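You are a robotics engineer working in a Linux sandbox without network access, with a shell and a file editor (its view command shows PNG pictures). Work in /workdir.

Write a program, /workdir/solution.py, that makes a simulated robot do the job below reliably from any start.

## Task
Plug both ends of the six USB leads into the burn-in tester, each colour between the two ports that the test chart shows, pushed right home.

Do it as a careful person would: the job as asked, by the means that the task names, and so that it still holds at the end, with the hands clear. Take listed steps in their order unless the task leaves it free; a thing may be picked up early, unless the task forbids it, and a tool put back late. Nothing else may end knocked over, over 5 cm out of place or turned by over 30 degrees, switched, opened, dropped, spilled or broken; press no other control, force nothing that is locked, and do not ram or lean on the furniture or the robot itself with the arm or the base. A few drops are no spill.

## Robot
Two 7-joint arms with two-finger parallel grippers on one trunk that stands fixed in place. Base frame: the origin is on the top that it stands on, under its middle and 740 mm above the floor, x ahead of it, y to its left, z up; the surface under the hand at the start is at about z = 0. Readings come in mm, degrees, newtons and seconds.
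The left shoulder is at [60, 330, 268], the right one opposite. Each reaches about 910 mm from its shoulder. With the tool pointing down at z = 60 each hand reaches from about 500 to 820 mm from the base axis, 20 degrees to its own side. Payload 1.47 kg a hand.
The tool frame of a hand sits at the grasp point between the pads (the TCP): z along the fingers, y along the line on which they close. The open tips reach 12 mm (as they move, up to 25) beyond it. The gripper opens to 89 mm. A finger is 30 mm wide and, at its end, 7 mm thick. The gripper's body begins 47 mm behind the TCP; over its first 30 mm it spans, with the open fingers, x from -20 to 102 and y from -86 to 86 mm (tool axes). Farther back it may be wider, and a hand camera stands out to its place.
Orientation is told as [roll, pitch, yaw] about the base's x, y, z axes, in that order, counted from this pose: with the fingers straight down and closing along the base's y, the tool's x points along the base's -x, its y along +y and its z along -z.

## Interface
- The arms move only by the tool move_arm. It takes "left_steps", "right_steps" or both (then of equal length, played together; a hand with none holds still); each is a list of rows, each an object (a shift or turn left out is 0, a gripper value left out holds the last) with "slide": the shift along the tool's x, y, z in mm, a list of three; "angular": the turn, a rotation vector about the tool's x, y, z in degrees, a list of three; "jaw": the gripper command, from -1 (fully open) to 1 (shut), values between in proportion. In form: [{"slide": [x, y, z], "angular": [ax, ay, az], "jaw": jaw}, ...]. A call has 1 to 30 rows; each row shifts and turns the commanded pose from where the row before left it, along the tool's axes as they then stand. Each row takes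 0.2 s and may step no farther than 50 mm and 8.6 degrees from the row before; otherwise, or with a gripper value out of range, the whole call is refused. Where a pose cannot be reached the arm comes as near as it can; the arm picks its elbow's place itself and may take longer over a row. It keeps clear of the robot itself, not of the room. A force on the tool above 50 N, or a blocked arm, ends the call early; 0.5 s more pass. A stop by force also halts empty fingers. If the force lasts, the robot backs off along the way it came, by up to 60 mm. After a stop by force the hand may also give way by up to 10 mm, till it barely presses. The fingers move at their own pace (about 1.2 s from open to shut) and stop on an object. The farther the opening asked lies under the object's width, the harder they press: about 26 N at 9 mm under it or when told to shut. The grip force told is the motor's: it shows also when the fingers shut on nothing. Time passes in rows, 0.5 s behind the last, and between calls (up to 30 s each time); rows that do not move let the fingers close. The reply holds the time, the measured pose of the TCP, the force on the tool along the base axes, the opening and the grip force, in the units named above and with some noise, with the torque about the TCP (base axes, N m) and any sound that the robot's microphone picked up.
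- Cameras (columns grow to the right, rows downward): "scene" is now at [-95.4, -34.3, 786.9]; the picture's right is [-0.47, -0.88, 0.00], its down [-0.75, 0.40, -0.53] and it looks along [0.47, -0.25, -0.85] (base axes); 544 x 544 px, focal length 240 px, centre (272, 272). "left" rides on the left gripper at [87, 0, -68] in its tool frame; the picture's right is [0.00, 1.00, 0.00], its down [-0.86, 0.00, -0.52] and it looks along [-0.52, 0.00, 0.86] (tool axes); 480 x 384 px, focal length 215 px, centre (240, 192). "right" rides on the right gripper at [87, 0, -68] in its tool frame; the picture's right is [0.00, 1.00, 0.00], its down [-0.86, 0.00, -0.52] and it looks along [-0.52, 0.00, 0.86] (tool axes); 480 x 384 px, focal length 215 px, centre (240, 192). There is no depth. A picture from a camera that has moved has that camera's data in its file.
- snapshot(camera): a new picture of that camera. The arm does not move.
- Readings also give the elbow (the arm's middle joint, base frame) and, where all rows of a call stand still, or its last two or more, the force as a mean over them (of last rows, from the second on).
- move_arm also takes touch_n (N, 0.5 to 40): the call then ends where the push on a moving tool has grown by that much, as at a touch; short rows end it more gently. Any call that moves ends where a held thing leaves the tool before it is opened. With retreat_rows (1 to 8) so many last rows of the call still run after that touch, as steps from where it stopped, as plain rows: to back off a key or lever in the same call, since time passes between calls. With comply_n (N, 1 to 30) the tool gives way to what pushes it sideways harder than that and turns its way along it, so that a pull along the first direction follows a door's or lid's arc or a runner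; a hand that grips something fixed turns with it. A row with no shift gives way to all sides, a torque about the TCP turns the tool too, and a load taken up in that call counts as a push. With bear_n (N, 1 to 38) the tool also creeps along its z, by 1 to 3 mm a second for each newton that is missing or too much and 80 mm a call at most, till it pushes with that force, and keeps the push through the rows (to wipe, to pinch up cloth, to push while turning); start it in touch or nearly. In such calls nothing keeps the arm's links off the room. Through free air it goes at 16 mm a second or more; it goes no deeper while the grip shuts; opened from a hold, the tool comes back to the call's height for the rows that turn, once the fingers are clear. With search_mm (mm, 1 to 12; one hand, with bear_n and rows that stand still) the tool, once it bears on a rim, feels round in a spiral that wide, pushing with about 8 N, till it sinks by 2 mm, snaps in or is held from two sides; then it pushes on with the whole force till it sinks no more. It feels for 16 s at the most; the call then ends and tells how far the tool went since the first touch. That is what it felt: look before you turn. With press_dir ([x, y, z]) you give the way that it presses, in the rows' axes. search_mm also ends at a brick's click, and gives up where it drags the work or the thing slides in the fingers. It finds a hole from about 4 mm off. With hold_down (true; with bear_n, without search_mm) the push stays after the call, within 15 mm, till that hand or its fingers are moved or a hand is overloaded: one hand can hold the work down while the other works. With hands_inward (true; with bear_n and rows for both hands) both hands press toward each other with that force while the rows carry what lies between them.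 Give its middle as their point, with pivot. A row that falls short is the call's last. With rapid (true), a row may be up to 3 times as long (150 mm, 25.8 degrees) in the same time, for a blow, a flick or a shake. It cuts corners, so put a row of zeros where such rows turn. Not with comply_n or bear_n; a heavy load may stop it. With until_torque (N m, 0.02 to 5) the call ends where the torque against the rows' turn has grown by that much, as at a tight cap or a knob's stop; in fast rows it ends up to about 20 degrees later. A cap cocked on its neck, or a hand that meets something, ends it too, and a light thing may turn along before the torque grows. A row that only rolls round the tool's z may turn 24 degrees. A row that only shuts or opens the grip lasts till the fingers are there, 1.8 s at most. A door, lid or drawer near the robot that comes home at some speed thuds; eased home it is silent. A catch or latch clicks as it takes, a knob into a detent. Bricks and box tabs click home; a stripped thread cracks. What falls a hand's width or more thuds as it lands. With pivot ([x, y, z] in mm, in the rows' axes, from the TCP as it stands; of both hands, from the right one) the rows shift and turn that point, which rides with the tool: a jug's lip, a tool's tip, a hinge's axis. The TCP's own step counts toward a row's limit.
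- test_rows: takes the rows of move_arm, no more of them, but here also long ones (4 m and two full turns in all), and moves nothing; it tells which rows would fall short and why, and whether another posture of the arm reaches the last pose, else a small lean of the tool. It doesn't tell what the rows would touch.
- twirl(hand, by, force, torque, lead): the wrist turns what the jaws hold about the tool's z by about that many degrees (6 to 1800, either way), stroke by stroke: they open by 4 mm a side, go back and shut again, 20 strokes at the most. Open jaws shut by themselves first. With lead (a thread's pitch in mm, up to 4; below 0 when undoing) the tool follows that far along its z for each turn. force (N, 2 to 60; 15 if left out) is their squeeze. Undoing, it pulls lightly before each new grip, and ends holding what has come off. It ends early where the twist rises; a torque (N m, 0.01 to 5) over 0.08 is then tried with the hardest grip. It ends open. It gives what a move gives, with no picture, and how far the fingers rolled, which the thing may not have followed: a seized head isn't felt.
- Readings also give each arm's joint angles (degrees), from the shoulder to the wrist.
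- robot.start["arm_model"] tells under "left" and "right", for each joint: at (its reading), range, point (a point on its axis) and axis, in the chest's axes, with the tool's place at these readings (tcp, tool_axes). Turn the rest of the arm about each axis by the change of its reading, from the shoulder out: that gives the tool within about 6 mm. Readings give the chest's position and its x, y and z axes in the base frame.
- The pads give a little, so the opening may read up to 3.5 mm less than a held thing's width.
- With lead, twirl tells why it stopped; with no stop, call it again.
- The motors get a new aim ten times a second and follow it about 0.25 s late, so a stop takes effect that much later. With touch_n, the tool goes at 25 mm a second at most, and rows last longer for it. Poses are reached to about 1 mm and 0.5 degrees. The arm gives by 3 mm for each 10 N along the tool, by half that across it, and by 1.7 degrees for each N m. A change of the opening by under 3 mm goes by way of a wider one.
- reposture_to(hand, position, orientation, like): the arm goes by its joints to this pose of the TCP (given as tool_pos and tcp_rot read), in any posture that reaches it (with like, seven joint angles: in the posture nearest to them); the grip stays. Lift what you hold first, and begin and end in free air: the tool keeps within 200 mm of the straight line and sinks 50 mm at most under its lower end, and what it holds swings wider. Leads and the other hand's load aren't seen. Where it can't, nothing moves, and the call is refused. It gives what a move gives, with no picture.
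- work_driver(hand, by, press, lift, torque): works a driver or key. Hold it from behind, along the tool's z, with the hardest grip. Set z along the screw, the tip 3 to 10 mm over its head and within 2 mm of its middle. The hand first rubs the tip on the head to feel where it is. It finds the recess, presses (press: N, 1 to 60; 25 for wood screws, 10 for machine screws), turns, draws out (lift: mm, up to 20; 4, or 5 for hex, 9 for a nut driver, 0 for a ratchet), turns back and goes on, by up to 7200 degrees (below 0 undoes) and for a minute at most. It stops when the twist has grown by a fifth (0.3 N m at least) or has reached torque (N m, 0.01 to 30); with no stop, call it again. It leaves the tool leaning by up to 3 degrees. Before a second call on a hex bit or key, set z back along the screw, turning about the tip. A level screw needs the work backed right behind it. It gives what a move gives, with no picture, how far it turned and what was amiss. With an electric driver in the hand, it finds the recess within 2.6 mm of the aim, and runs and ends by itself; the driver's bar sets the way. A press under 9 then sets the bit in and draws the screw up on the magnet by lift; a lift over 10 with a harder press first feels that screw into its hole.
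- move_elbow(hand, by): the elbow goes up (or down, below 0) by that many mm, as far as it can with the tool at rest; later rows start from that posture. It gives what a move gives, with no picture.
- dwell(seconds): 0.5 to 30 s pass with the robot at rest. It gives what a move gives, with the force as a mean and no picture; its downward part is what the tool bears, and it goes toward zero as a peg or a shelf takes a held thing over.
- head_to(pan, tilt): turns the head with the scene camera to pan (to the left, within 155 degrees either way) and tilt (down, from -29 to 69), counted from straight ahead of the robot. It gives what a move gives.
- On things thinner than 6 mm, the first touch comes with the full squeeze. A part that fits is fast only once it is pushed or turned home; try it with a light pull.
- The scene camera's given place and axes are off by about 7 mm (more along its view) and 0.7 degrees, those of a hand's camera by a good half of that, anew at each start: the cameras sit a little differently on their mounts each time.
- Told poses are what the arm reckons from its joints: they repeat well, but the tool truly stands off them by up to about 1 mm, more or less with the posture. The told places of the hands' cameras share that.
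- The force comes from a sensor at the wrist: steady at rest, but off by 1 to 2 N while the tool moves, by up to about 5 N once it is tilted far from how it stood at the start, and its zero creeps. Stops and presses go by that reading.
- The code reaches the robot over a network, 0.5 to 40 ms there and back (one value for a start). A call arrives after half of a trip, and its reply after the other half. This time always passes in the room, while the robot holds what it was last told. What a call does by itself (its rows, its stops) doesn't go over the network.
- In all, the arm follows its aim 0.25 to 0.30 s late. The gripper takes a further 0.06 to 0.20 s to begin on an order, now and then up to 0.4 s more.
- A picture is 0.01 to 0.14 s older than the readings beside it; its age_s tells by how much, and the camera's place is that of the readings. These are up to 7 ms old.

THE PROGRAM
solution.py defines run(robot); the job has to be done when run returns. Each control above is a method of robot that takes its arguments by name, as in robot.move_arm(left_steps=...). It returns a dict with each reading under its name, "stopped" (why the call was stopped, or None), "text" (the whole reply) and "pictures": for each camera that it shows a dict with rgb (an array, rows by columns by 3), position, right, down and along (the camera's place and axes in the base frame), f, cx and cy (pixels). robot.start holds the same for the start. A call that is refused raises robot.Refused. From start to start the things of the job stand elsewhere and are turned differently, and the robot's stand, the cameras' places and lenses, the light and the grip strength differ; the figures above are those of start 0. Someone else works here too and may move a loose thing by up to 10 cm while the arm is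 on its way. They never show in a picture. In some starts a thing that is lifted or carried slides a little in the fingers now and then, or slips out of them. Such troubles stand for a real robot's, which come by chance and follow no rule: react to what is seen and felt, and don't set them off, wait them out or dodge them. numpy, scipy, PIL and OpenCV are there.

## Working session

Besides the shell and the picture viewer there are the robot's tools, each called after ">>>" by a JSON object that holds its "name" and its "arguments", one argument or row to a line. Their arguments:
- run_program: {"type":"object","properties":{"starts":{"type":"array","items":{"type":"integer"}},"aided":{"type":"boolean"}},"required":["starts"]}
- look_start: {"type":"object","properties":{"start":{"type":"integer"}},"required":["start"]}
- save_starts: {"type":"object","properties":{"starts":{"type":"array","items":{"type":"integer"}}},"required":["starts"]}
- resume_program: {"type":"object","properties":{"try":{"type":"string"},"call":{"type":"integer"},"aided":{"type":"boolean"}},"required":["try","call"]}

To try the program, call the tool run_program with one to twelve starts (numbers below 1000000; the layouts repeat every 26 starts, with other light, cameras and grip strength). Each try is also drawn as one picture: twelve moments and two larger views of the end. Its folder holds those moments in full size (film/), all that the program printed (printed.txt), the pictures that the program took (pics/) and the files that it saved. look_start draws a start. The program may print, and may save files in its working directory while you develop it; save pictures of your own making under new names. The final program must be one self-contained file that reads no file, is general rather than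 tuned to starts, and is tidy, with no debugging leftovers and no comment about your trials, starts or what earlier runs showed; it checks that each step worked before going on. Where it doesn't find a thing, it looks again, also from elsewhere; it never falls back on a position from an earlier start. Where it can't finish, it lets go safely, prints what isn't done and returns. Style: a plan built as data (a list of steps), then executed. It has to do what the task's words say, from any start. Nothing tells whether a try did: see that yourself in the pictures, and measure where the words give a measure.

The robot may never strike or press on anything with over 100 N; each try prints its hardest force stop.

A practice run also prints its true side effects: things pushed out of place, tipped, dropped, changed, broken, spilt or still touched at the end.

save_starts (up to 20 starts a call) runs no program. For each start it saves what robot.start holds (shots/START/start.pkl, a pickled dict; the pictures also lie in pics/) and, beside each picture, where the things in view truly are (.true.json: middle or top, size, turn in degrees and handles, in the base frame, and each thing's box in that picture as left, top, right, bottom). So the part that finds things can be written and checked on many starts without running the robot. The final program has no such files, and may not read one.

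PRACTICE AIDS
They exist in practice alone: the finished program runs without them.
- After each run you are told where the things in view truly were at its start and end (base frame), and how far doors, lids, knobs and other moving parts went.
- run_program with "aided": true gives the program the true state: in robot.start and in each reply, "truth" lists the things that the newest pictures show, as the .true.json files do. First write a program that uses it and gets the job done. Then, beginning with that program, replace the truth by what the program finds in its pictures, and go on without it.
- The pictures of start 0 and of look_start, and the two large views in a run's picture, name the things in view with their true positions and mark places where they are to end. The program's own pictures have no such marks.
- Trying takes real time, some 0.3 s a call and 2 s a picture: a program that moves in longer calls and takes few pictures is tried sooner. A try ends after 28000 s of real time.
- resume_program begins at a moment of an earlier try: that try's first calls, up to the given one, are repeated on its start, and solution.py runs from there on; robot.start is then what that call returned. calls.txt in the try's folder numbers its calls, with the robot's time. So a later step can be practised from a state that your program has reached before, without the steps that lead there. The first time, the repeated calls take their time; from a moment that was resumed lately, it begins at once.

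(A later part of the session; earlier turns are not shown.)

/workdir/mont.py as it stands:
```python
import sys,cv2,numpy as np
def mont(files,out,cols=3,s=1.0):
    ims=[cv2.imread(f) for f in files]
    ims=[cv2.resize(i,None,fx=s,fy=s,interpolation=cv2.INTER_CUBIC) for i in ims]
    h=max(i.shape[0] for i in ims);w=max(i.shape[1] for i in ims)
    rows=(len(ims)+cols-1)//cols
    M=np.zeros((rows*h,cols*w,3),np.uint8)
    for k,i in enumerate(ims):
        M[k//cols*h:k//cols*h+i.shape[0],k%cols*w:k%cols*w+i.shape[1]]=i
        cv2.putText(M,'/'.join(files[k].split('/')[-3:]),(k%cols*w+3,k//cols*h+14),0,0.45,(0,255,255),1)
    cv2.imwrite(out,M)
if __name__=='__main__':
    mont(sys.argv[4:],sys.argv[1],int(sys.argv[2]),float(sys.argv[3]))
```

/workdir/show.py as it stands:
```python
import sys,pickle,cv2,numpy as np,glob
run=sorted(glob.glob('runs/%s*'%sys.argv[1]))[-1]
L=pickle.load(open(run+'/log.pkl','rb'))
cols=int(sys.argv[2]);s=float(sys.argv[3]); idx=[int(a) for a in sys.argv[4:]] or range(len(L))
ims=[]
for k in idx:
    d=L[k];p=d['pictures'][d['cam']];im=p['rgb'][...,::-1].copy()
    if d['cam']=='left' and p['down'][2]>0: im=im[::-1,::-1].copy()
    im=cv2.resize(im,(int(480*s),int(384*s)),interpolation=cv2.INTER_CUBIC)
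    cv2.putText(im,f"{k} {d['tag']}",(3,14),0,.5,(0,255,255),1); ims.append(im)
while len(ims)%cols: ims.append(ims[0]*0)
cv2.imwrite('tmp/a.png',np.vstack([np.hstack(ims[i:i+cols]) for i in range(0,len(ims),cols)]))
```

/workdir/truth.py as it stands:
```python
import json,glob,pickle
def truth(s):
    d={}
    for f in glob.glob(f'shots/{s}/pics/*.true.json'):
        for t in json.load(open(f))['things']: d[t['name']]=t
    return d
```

View /workdir/tmp/a.png

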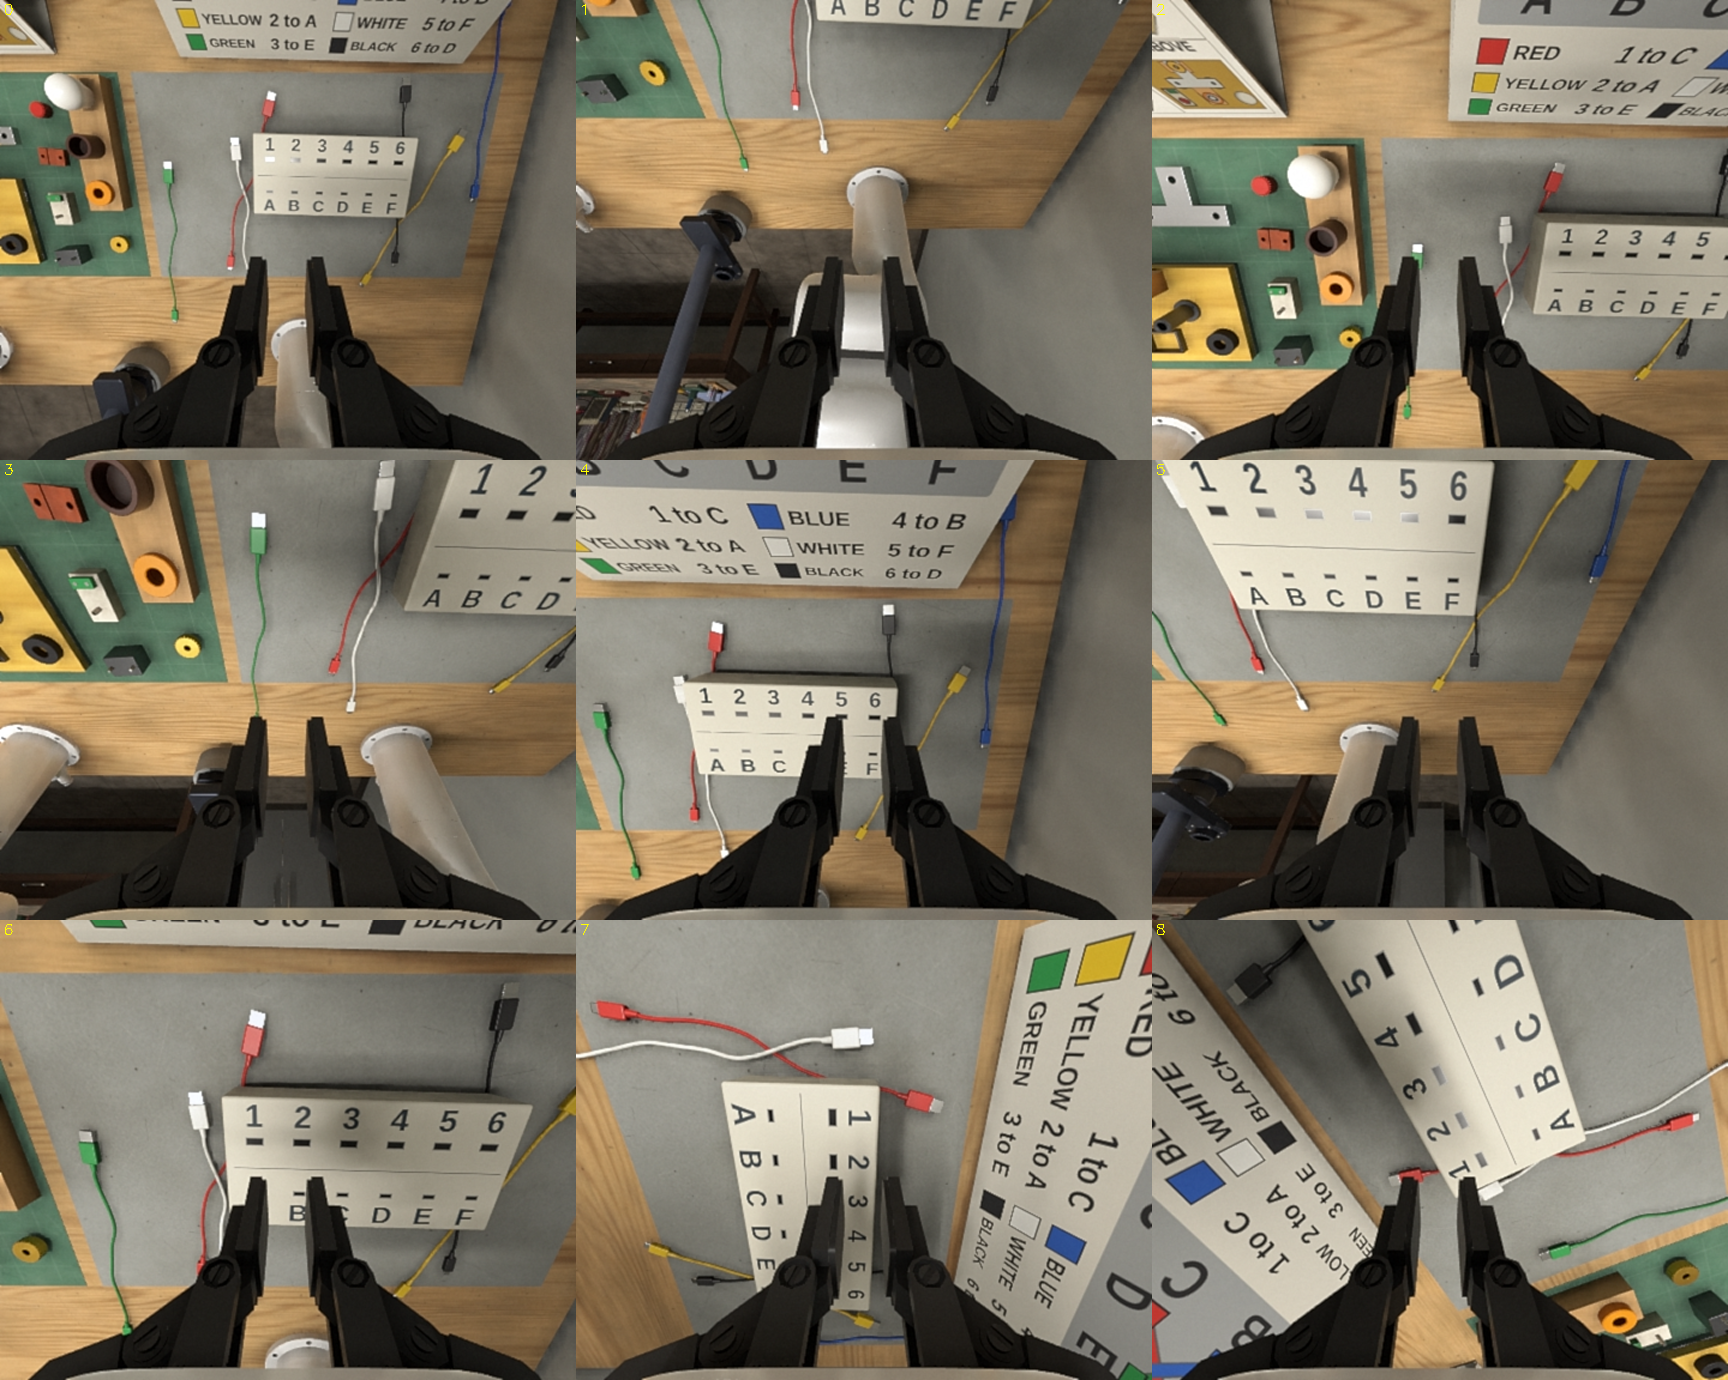

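```bash
cd /workdir && cat > layouts.py <<'EOF'
import numpy as np, cv2, sys
from truth import truth
COL={'red':(40,40,220),'yellow':(0,200,230),'green':(40,160,40),'blue':(220,90,30),'white':(255,255,255),'black':(0,0,0)}
def draw(s,k=0.42):
    T=truth(s); W,H=int(900*k),int(760*k)
    im=np.full((H,W,3),160,np.uint8)
    P=lambda x,y:(int((100-y)*k),int((720-x)*k))
    def box(t,c,sz=None):
        a=np.radians(t['yaw']); sx,sy=(sz or t['size'])[:2]
        pts=[P(t['centre'][0]+u*sx/2*np.cos(a)-v*sy/2*np.sin(a),t['centre'][1]+u*sx/2*np.sin(a)+v*sy/2*np.cos(a)) for u,v in((1,1),(1,-1),(-1,-1),(-1,1))]
        cv2.polylines(im,[np.array(pts)],True,c,1)
    for n,t in T.items():
        if 'plug' in n or 'lead' in n: continue
        if 'size' in t and 'yaw' in t and 'centre' in t: box(t,(120,0,120) if 'tester' in n else (80,80,80))
    for c,col in COL.items():
        w=T.get(c+' wide plug'); l=T.get(c+' slim plug')
        if w is None and l is None: continue
        a=np.radians((w or l)['yaw']+90); d=np.array([np.cos(a),np.sin(a)])*282
        pw=np.array(w['centre'][:2]) if w else np.array(l['centre'][:2])+d
        ps=np.array(l['centre'][:2]) if l else pw-d
        cv2.line(im,P(*pw),P(*ps),col,1,cv2.LINE_AA); cv2.circle(im,P(*pw),5,col,-1); cv2.circle(im,P(*ps),3,col,-1)
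    cv2.circle(im,P(60,-330),int(63*k),(60,60,60),2)
    cv2.putText(im,str(s),(3,16),0,.6,(0,0,0),2)
    cv2.rectangle(im,(0,0),(W-1,H-1),(0,0,0))
    return im
if __name__=='__main__':
    ims=[draw(s) for s in range(26) if s!=17]
    cv2.imwrite('tmp/b.png',np.vstack([np.hstack(ims[i:i+5]) for i in range(0,25,5)]))
EOF
python3 layouts.py; python3 -c "
from truth import truth
for n,t in truth(3).items():
    if 'plug' not in n and 'lead' not in n: print(t)
" | cut -c1-330 | head -8
```

```text
(no output)
```

View /workdir/tmp/b.png

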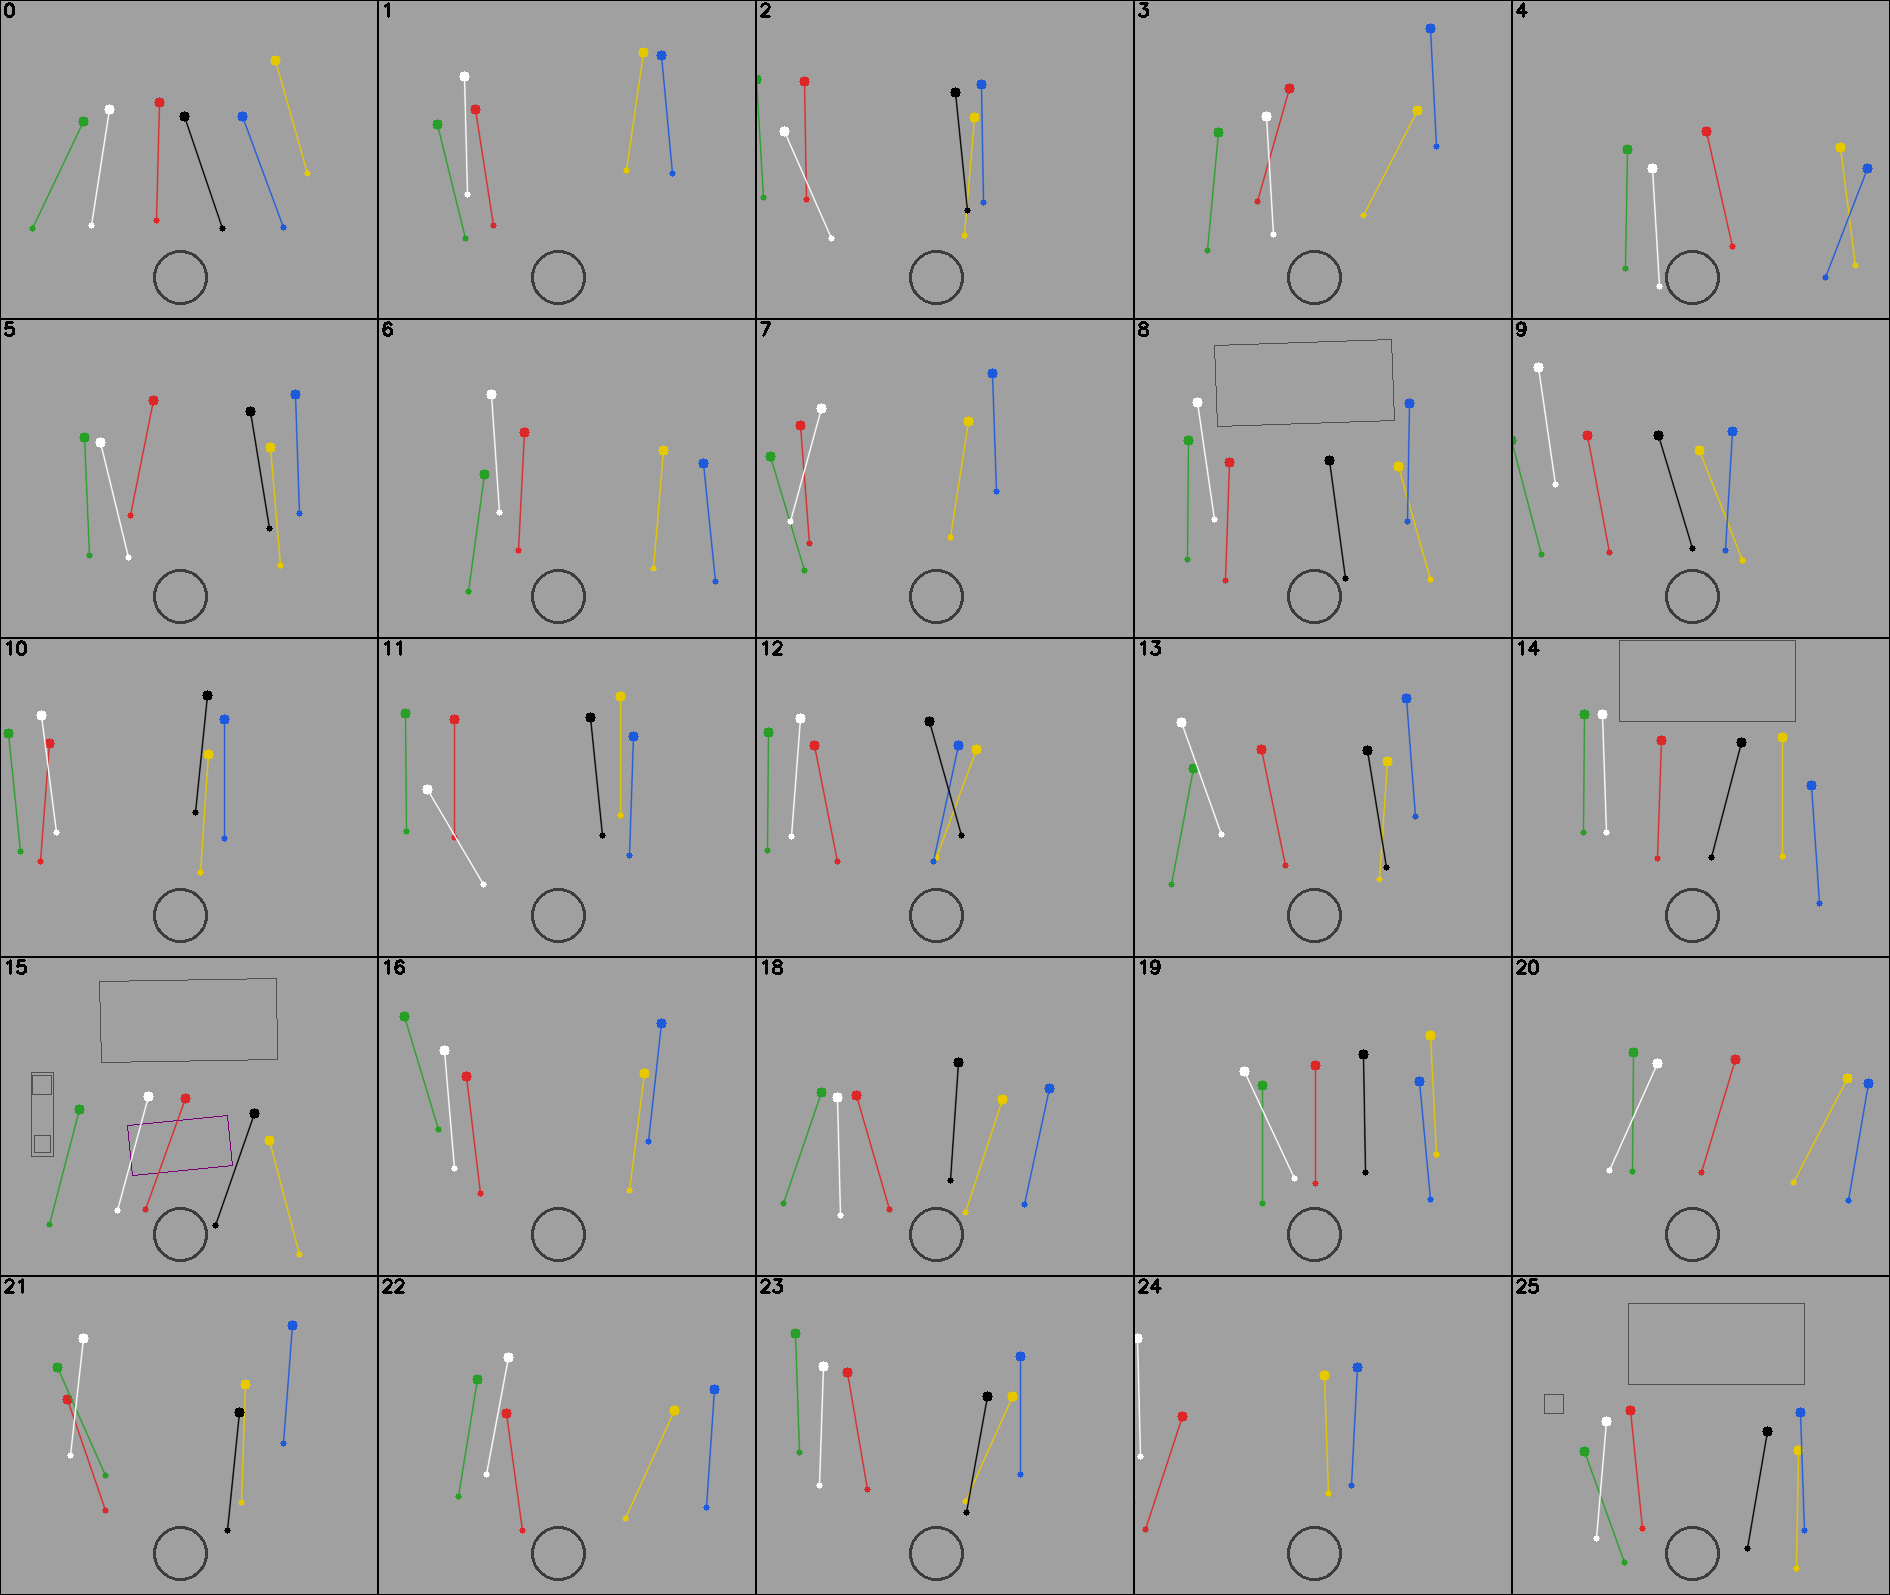

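```bash
cd /workdir && python3 -c "
from truth import truth
for s in range(26):
    if s==17: continue
    T=truth(s); print(s,[ (n,t.get('centre'),t.get('yaw')) for n,t in T.items() if 'tester' in n or 'chart' in n], len(T))
import pickle
L=pickle.load(open('runs/009_start3/log.pkl','rb'))
for t in L[0]['truth']: print(str(t)[:400])
"; ls runs/007_start2 runs/007_start2/film; cat runs/007_start2/printed.txt | cut -c1-260 | tail -30
```

```text
0 [] 16
1 [] 16
2 [] 16
3 [] 16
4 [] 16
5 [] 16
6 [] 16
7 [] 16
8 [('test chart', [567.0, -306.0, 133.0], -88.0)] 16
9 [] 16
10 [] 16
11 [] 16
12 [] 16
13 [] 16
14 [('test chart', [618.0, -366.0, 133.0], -90.0)] 16
15 [('test chart', [569.0, -349.0, 133.0], -89.0), ('burn-in tester', [271.0, -329.0, 26.0], -84.0)] 16
16 [] 16
18 [] 16
19 [] 16
20 [] 16
21 [] 16
22 [] 16
23 [] 16
24 [] 16
25 [('test chart', [558.0, -387.0, 133.0], -90.0)] 16
{'name': 'red usb lead', 'centre': [374.0, -229.0, 2.0], 'corners': [[262.0, -197.0, 4.0], [486.0, -265.0, 4.0], [486.0, -265.0, 4.0], [262.0, -197.0, 4.0]], 'top_z': 4.0}
{'name': 'red wide plug', 'centre': [509.0, -271.0, 5.0], 'size': [16.0, 8.0, 35.0], 'yaw': -105.0, 'tilt': 91, 'foot_top_z': [0.0, 9.0]}
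{'name': 'red slim plug', 'centre': [241.0, -194.0, 4.0], 'size': [12.0, 7.0, 29.0], 'yaw': -98.0, 'tilt': 90, 'foot_top_z': [0.0, 7.0]}
{'name': 'yellow usb lead', 'centre': [330.0, -510.0, 2.0], 'corners': [[225.0, -457.0, 4.0], [436.0, -563.0, 4.0], [436.0, -563.0, 4.0], [225.0, -457.0, 4.0]], 'top_z': 4.0}
{'name': 'yellow wide plug', 'centre': [457.0, -574.0, 4.0], 'size': [16.0, 8.0, 35.0], 'yaw': -117.0, 'tilt': 90, 'foot_top_z': [0.0, 9.0]}
{'name': 'yellow slim plug', 'centre': [206.0, -447.0, 4.0], 'size': [12.0, 7.0, 29.0], 'yaw': -117.0, 'tilt': 90, 'foot_top_z': [0.0, 7.0]}
{'name': 'green usb lead', 'centre': [263.0, -88.0, 2.0], 'corners': [[145.0, -78.0, 4.0], [381.0, -98.0, 4.0], [381.0, -98.0, 4.0], [145.0, -78.0, 4.0]], 'top_z': 4.0}
{'name': 'green wide plug', 'centre': [405.0, -100.0, 4.0], 'size': [16.0, 8.0, 35.0], 'yaw': -95.0, 'tilt': 90, 'foot_top_z': [0.0, 9.0]}
{'name': 'green slim plug', 'centre': [124.0, -76.0, 4.0], 'size': [12.0, 7.0, 29.0], 'yaw': -95.0, 'tilt': 90, 'foot_top_z': [0.0, 7.0]}
{'name': 'blue usb lead', 'centre': [511.0, -613.0, 2.0], 'corners': [[393.0, -619.0, 4.0], [393.0, -619.0, 4.0], [629.0, -606.0, 4.0], [629.0, -606.0, 4.0]], 'top_z': 4.0}
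{'name': 'blue wide plug', 'centre': [653.0, -605.0, 4.0], 'size': [16.0, 8.0, 35.0], 'yaw': -87.0, 'tilt': 90, 'foot_top_z': [0.0, 9.0]}
{'name': 'blue slim plug', 'centre': [371.0, -620.0, 4.0], 'size': [12.0, 7.0, 29.0], 'yaw': -87.0, 'tilt': 90, 'foot_top_z': [0.0, 7.0]}
{'name': 'white usb lead', 'centre': [301.0, -225.0, 4.0], 'corners': [[183.0, -230.0, 4.0], [183.0, -230.0, 4.0], [418.0, -217.0, 5.0], [418.0, -217.0, 5.0]], 'top_z': 6.0}
{'name': 'white wide plug', 'centre': [443.0, -216.0, 4.0], 'size': [16.0, 8.0, 35.0], 'yaw': -85.0, 'tilt': 88, 'foot_top_z': [0.0, 9.0]}
{'name': 'white slim plug', 'centre': [162.0, -231.0, 4.0], 'size': [12.0, 7.0, 29.0], 'yaw': -88.0, 'tilt': 90, 'foot_top_z': [0.0, 7.0]}
{'name': 'black usb lead', 'centre': [388.0, -490.0, 3.0], 'corners': [[270.0, -497.0, 5.0], [270.0, -497.0, 5.0], [506.0, -482.0, 4.0], [506.0, -482.0, 4.0]], 'top_z': 5.0}
runs/007_start2:
calls.txt
film
film.png
log.pkl
pics
printed.txt
solution.py

runs/007_start2/film:
00_0s.png
01_11s.png
02_28s.png
03_39s.png
04_50s.png
05_63s.png
06_81s.png
07_92s.png
08_104s.png
09_118s.png
10_152s.png
11_163s.png
mv 0.6s t 150.1 r [481.2, -118.3, 81.9] [-0.3, -35.1, 165.3] F [-2.4, 1.4, 18.8] w 16.0 27.8 q [-13, 40, 38, 96, -2, 79, 40] 
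{'stopped': None, 'time_s': 150.1}
mv 0.6s t 150.9 r [481.2, -118.2, 81.9] [-0.2, -35.0, 165.2] F [-2.2, 0.5, 16.9] w 16.0 28.2 q [-13, 40, 38, 96, -2, 79, 40] 
{'stopped': None, 'time_s': 150.9}
mv 0.6s t 151.6 r [481.1, -118.2, 81.9] [-0.2, -34.9, 165.2] F [-1.7, 1.1, 14.5] w 16.0 27.6 q [-13, 40, 38, 96, -2, 79, 40] 
{'stopped': None, 'time_s': 151.6}
mv 0.9s t 152.4 r [481.0, -118.1, 82.0] [0.0, -34.7, 165.1] F [-0.7, 1.4, 12.3] w 16.0 28.1 q [-13, 40, 38, 97, -2, 78, 40] 
{'stopped': None, 'time_s': 152.4}
mv 0.6s t 153.2 r [480.9, -118.3, 82.1] [0.0, -34.6, 165.1] F [0.0, 2.1, 9.8] w 16.0 27.7 q [-13, 40, 38, 97, -2, 78, 40] 
{'stopped': None, 'time_s': 153.2}
mv 0.6s t 153.9 r [480.8, -118.3, 82.1] [0.0, -34.5, 165.1] F [0.6, 2.6, 7.4] w 16.0 28.3 q [-13, 40, 38, 97, -2, 78, 40] 
{'stopped': None, 'time_s': 153.9}
mv 0.7s t 154.7 r [480.7, -118.4, 82.2] [-0.1, -34.4, 165.0] F [1.3, 3.1, 4.9] w 16.0 28.1 q [-13, 40, 38, 97, -2, 78, 40] 
{'stopped': None, 'time_s': 154.7}
mv 0.6s t 155.5 r [480.6, -118.4, 82.2] [-0.1, -34.3, 165.0] F [1.8, 3.6, 2.5] w 16.0 28.2 q [-13, 40, 38, 97, -2, 78, 40] 
{'stopped': None, 'time_s': 155.5}
snap 5 right  0.5s
   T red wide plug [462.0, -114.0, 56.0] -105.0 2 [39.0, 74.0]
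raw 2.5s t 158.1 r [481.9, -118.5, 81.0] [0.0, -35.0, 165.3] F [-3.8, -0.3, 24.5] w 16.0 27.8 q [-13, 40, 38, 96, -3, 79, 40] 
{'stopped': None, 'time_s': 158.1}
snap 6 right  0.4s
   T red wide plug [462.0, -114.0, 56.0] -105.0 3 [39.0, 74.0]
raw 1.2s t 159.5 r [481.9, -118.6, 81.2] [-0.1, -35.0, 165.3] F [-0.1, -0.1, -0.3] w 24.1 0.0 q [-13, 40, 38, 96, -2, 79, 40] 
mv 0.5s t 160.5 r [512.5, -129.4, 118.7] [0.5, -34.4, 164.3] F [-0.8, -0.4, 0.5] w 24.1 0.1 q [-12, 41, 37, 87, -3, 87, 40] 
snap 7 right  0.6s
   T red wide plug [462.0, -114.0, 57.0] -105.0 2 [39.0, 74.0]
mv 0.9s t 162.5 r [346.8, -130.3, 187.0] [0.3, 10.8, 164.7] F [0.0, 0.0, -0.2] w 24.1 0.2 q [-7, -35, 44, 150, 20, 51, 37] 
snap 8 right  0.4s
   T red wide plug [462.0, -114.0, 57.0] -105.0 2 [39.0, 74.0]
   T red slim plug [284.0, -32.0, 6.0] -119.0 67 [-2.0, 15.0]
```

```bash
cd /workdir && python3 show.py 007_start2 3 1.0 && cat runs/007_start2/calls.txt | cut -c1-150 | tail -5 && tail -40 runs/007_start2/solution.py
```

```text
123 159.5 s move_arm
124 160.5 s move_arm
125 160.6 s snapshot
126 162.5 s move_arm
127 162.5 s snapshot
    def go(s,h,p,R,**kw): return s.path(h,[(p,R)],**kw)
    def raw(s,h,rows,**kw):
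        t=time.time()
        s.last=s.r.move_arm(**{h+'_steps':rows},**kw); s.show(h,'raw %.1fs'%(time.time()-t)); return s.last
    def jaw(s,h,mm): return s.raw(h,[{'jaw':float(np.clip(1-2*mm/89,-1,1))}])
    def show(s,h,tag=''):
        l=s.last
        if s.quiet: return
        print(tag,'t',l['time_s'],h[0],l[h+'_tool_pos'],l[h+'_tcp_rot'],'F',l[h+'_wrist_force'],'w',l[h+'_width'],l[h+'_gripper_force'],'q',[round(a) for a in l[h+'_joint angles']],(l['stopped'] or '')[:90])
    def snap(s,c,tag=''):
        t=time.time()
        r=s.r.snapshot(camera=c); 
        d=dict(s.last); d.update(r); d['tag']=tag; d['cam']=c
        s.log.append(d); pickle.dump(s.log,open('log.pkl','wb'))
        print('snap',len(s.log)-1,c,tag,'%.1fs'%(time.time()-t))
        return r
    def camat(s,h,c,R,**kw):
        return s.go(h,np.array(c)-R@np.array([87,0,-68.]),R,**kw)
def tr(r,key):
    for t in r['truth']:
        if key in t['name'] and 'lead' not in t['name']: print('   T',t['name'],t['centre'],t.get('yaw'),t.get('tilt'),t.get('foot_top_z'))
def extra(r): print({k:v for k,v in r.items() if not k.startswith(('left','right','chest','head','text','truth','pictures'))})
def run(robot):
    b=Bot.__new__(Bot); b.r=robot; b.last=robot.dwell(seconds=.5); b.log=[]; b.cmd={h:b.pose(h) for h in('left','right')}; b.quiet=False; h='right'
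    Ri=ori(165,-35)
    b.go(h,b.cmd[h][0]-[0,0,6],Ri,step=.7,touch_n=2)
    r=b.raw(h,[{}]*3,bear_n=12,search_mm=4,press_dir=(Ri.T@[0,0,-1]).tolist()); extra(r); tr(b.snap(h),'red')
    r=b.raw(h,[{}]*10,bear_n=20,press_dir=(Ri.T@[0,0,-1]).tolist()); extra(r); tr(b.snap(h),'red')
    r=b.raw(h,[{}]*10,bear_n=2,press_dir=(Ri.T@[0,0,-1]).tolist()); extra(r); tr(b.snap(h),'red')
    b.jaw(h,22); b.cmd[h]=b.pose(h); tr(b.snap(h),'red')
    a=np.radians(-105);u=np.array([np.cos(a),np.sin(a),0]);v=np.array([-np.sin(a),np.cos(a),0])
    b.go(h,b.cmd[h][0]+[0,0,6]-4*v,Ri); b.jaw(h,0)
    r=b.raw(h,[{}]*10,bear_n=25,press_dir=(Ri.T@[0,0,-1]).tolist()); extra(r); tr(b.snap(h),'red')
    b.cmd[h]=b.pose(h)
    for i in range(10): extra(b.go(h,b.cmd[h][0]+[0,0,1],Ri))
    tr(b.snap(h),'red')
    r=b.raw(h,[{}]*10,bear_n=25,press_dir=(Ri.T@[0,0,-1]).tolist()); extra(r); tr(b.snap(h),'red')
    b.jaw(h,24); b.cmd[h]=b.pose(h)
    p,_=b.pose(h); b.go(h,p-Ri[:,2]*60,Ri); tr(b.snap(h),'red')
    b.go(h,[350,-130,200],ori(165,10)); tr(b.snap(h),'red')
```

View /workdir/tmp/a.png

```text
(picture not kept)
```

View /workdir/runs/007_start2/film.png

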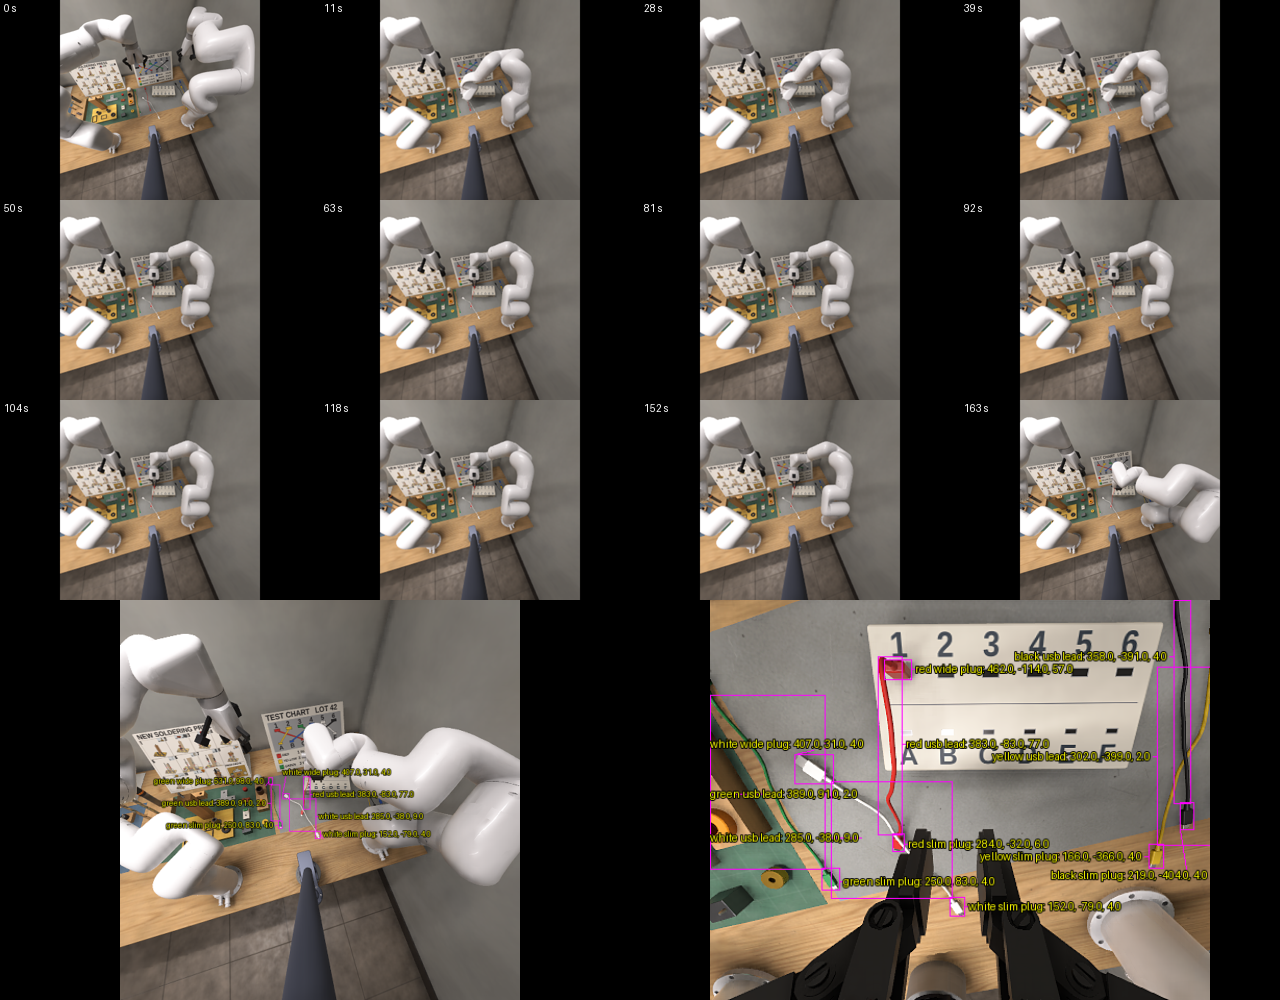

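```bash
cd /workdir && python3 mont.py tmp/a.png 4 1.0 shots/{0,8,15,25}/pics/000_right.png shots/{0,8,15,25}/pics/000_left.png shots/{2,4,9,24}/pics/000_right.png && python3 - <<'EOF'
import pickle,numpy as np
for s in range(26):
    if s==17: continue
    d=pickle.load(open(f'shots/{s}/start.pkl','rb'));p=d['pictures']['scene']
    c=p['position']-p['along']*p['position'][2]/p['along'][2]
    print(s,np.round(c[:2]),np.round(d['right_tool_pos']),np.round(d['right_joint angles']).astype(int).tolist(),np.round(d['left_tool_pos']),np.round(d['left_elbow']))
print(d['arm_model']['right']['range'])
EOF
```

```text
0 [ 337. -263.] [ 353. -535.  326.] [-54, -25, 15, 124, 6, 80, 139] [385. -70. 340.] [118. 262. 552.]
1 [ 335. -295.] [ 363. -543.  346.] [-56, -22, 17, 118, 6, 83, 139] [462. -25. 256.] [146. 258. 544.]
2 [ 339. -134.] [ 450. -377.  354.] [-62, -25, 44, 112, 17, 86, 158] [463.   1. 345.] [139. 276. 550.]
3 [ 422. -260.] [ 153. -609.  268.] [-68, -37, -3, 143, -2, 74, 110] [463.  -5. 321.] [138. 273. 549.]
4 [ 206. -398.] [  66. -624.  331.] [-82, -36, -5, 132, -3, 84, 95] [463. -11. 338.] [143. 269. 547.]
5 [ 270. -340.] [ 376. -399.  347.] [-55, -36, 30, 124, 17, 88, 149] [391. -22. 365.] [102. 287. 560.]
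6 [ 212. -322.] [ 153. -609.  261.] [-71, -36, 0, 144, 0, 73, 109] [390. -38. 316.] [106. 281. 558.]
7 [ 325. -188.] [ 367. -414.  366.] [-54, -36, 27, 122, 15, 91, 148] [463. -12. 344.] [144. 268. 547.]
8 [ 261. -233.] [ 550. -330.  337.] [110, -46, -76, 93, -44, 98, -148] [389. -41. 338.] [108. 279. 557.]
9 [ 287. -189.] [ 380. -313.  316.] [-49, -42, 36, 130, 23, 86, 158] [319.  29. 366.] [ 33. 342. 564.]
10 [ 360. -169.] [ 445. -364.  297.] [-59, -27, 44, 123, 19, 77, 158] [545.  31. 302.] [204. 287. 525.]
11 [ 353. -235.] [ 404. -439.  272.] [-63, -30, 38, 131, 18, 74, 145] [318. -33. 365.] [ 70. 311. 565.]
12 [ 353. -132.] [ 366. -410.  325.] [-50, -37, 26, 130, 15, 84, 149] [530.  24. 301.] [188. 279. 532.]
13 [ 294. -234.] [ 434. -330.  279.] [-58, -32, 47, 128, 23, 77, 159] [389. -43. 278.] [110. 278. 557.]
14 [ 198. -324.] [ 550. -330.  300.] [107, -46, -78, 100, -44, 92, -148] [455. -82. 299.] [164. 230. 528.]
15 [ 167. -265.] [ 550. -331.  216.] [105, -45, -86, 110, -46, 79, -147] [319. -35. 366.] [ 70. 308. 565.]
16 [ 346. -244.] [ 288. -440.  314.] [-56, -49, 19, 139, 14, 88, 137] [389. -50. 310.] [110. 274. 556.]
18 [ 247. -236.] [ 550. -331.  329.] [105, -35, -82, 96, -34, 90, -154] [390. -37. 329.] [105. 281. 558.]
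19 [ 359. -498.] [  67. -624.  290.] [-83, -37, -4, 139, -2, 78, 94] [462. -29. 285.] [148. 260. 544.]
20 [ 184. -303.] [  66. -624.  273.] [-83, -37, -5, 142, -3, 75, 94] [386. -65. 330.] [117. 265. 553.]
21 [ 318. -251.] [ 370. -478.  365.] [-60, -29, 25, 119, 12, 88, 142] [390. -36. 284.] [105. 281. 558.]
22 [ 339. -440.] [  67. -624.  362.] [-79, -36, -7, 126, -4, 89, 96] [462. -15. 302.] [143. 269. 547.]
23 [ 366. -246.] [ 436. -488.  343.] [-72, -19, 41, 112, 12, 83, 146] [319. -35. 365.] [ 66. 306. 565.]
24 [ 284. -165.] [ 370. -385.  314.] [-50, -38, 29, 132, 18, 83, 152] [320.  26. 366.] [ 40. 345. 565.]
25 [ 191. -322.] [ 433. -330.  296.] [40, -25, -33, 126, -14, 76, -167] [463.  -6. 297.] [141. 275. 549.]
[[-175.0, 175.0], [-116.0, 118.0], [-175.0, 175.0], [-3.0, 181.0], [-175.0, 175.0], [-95.0, 178.0], [-175.0, 175.0]]
```

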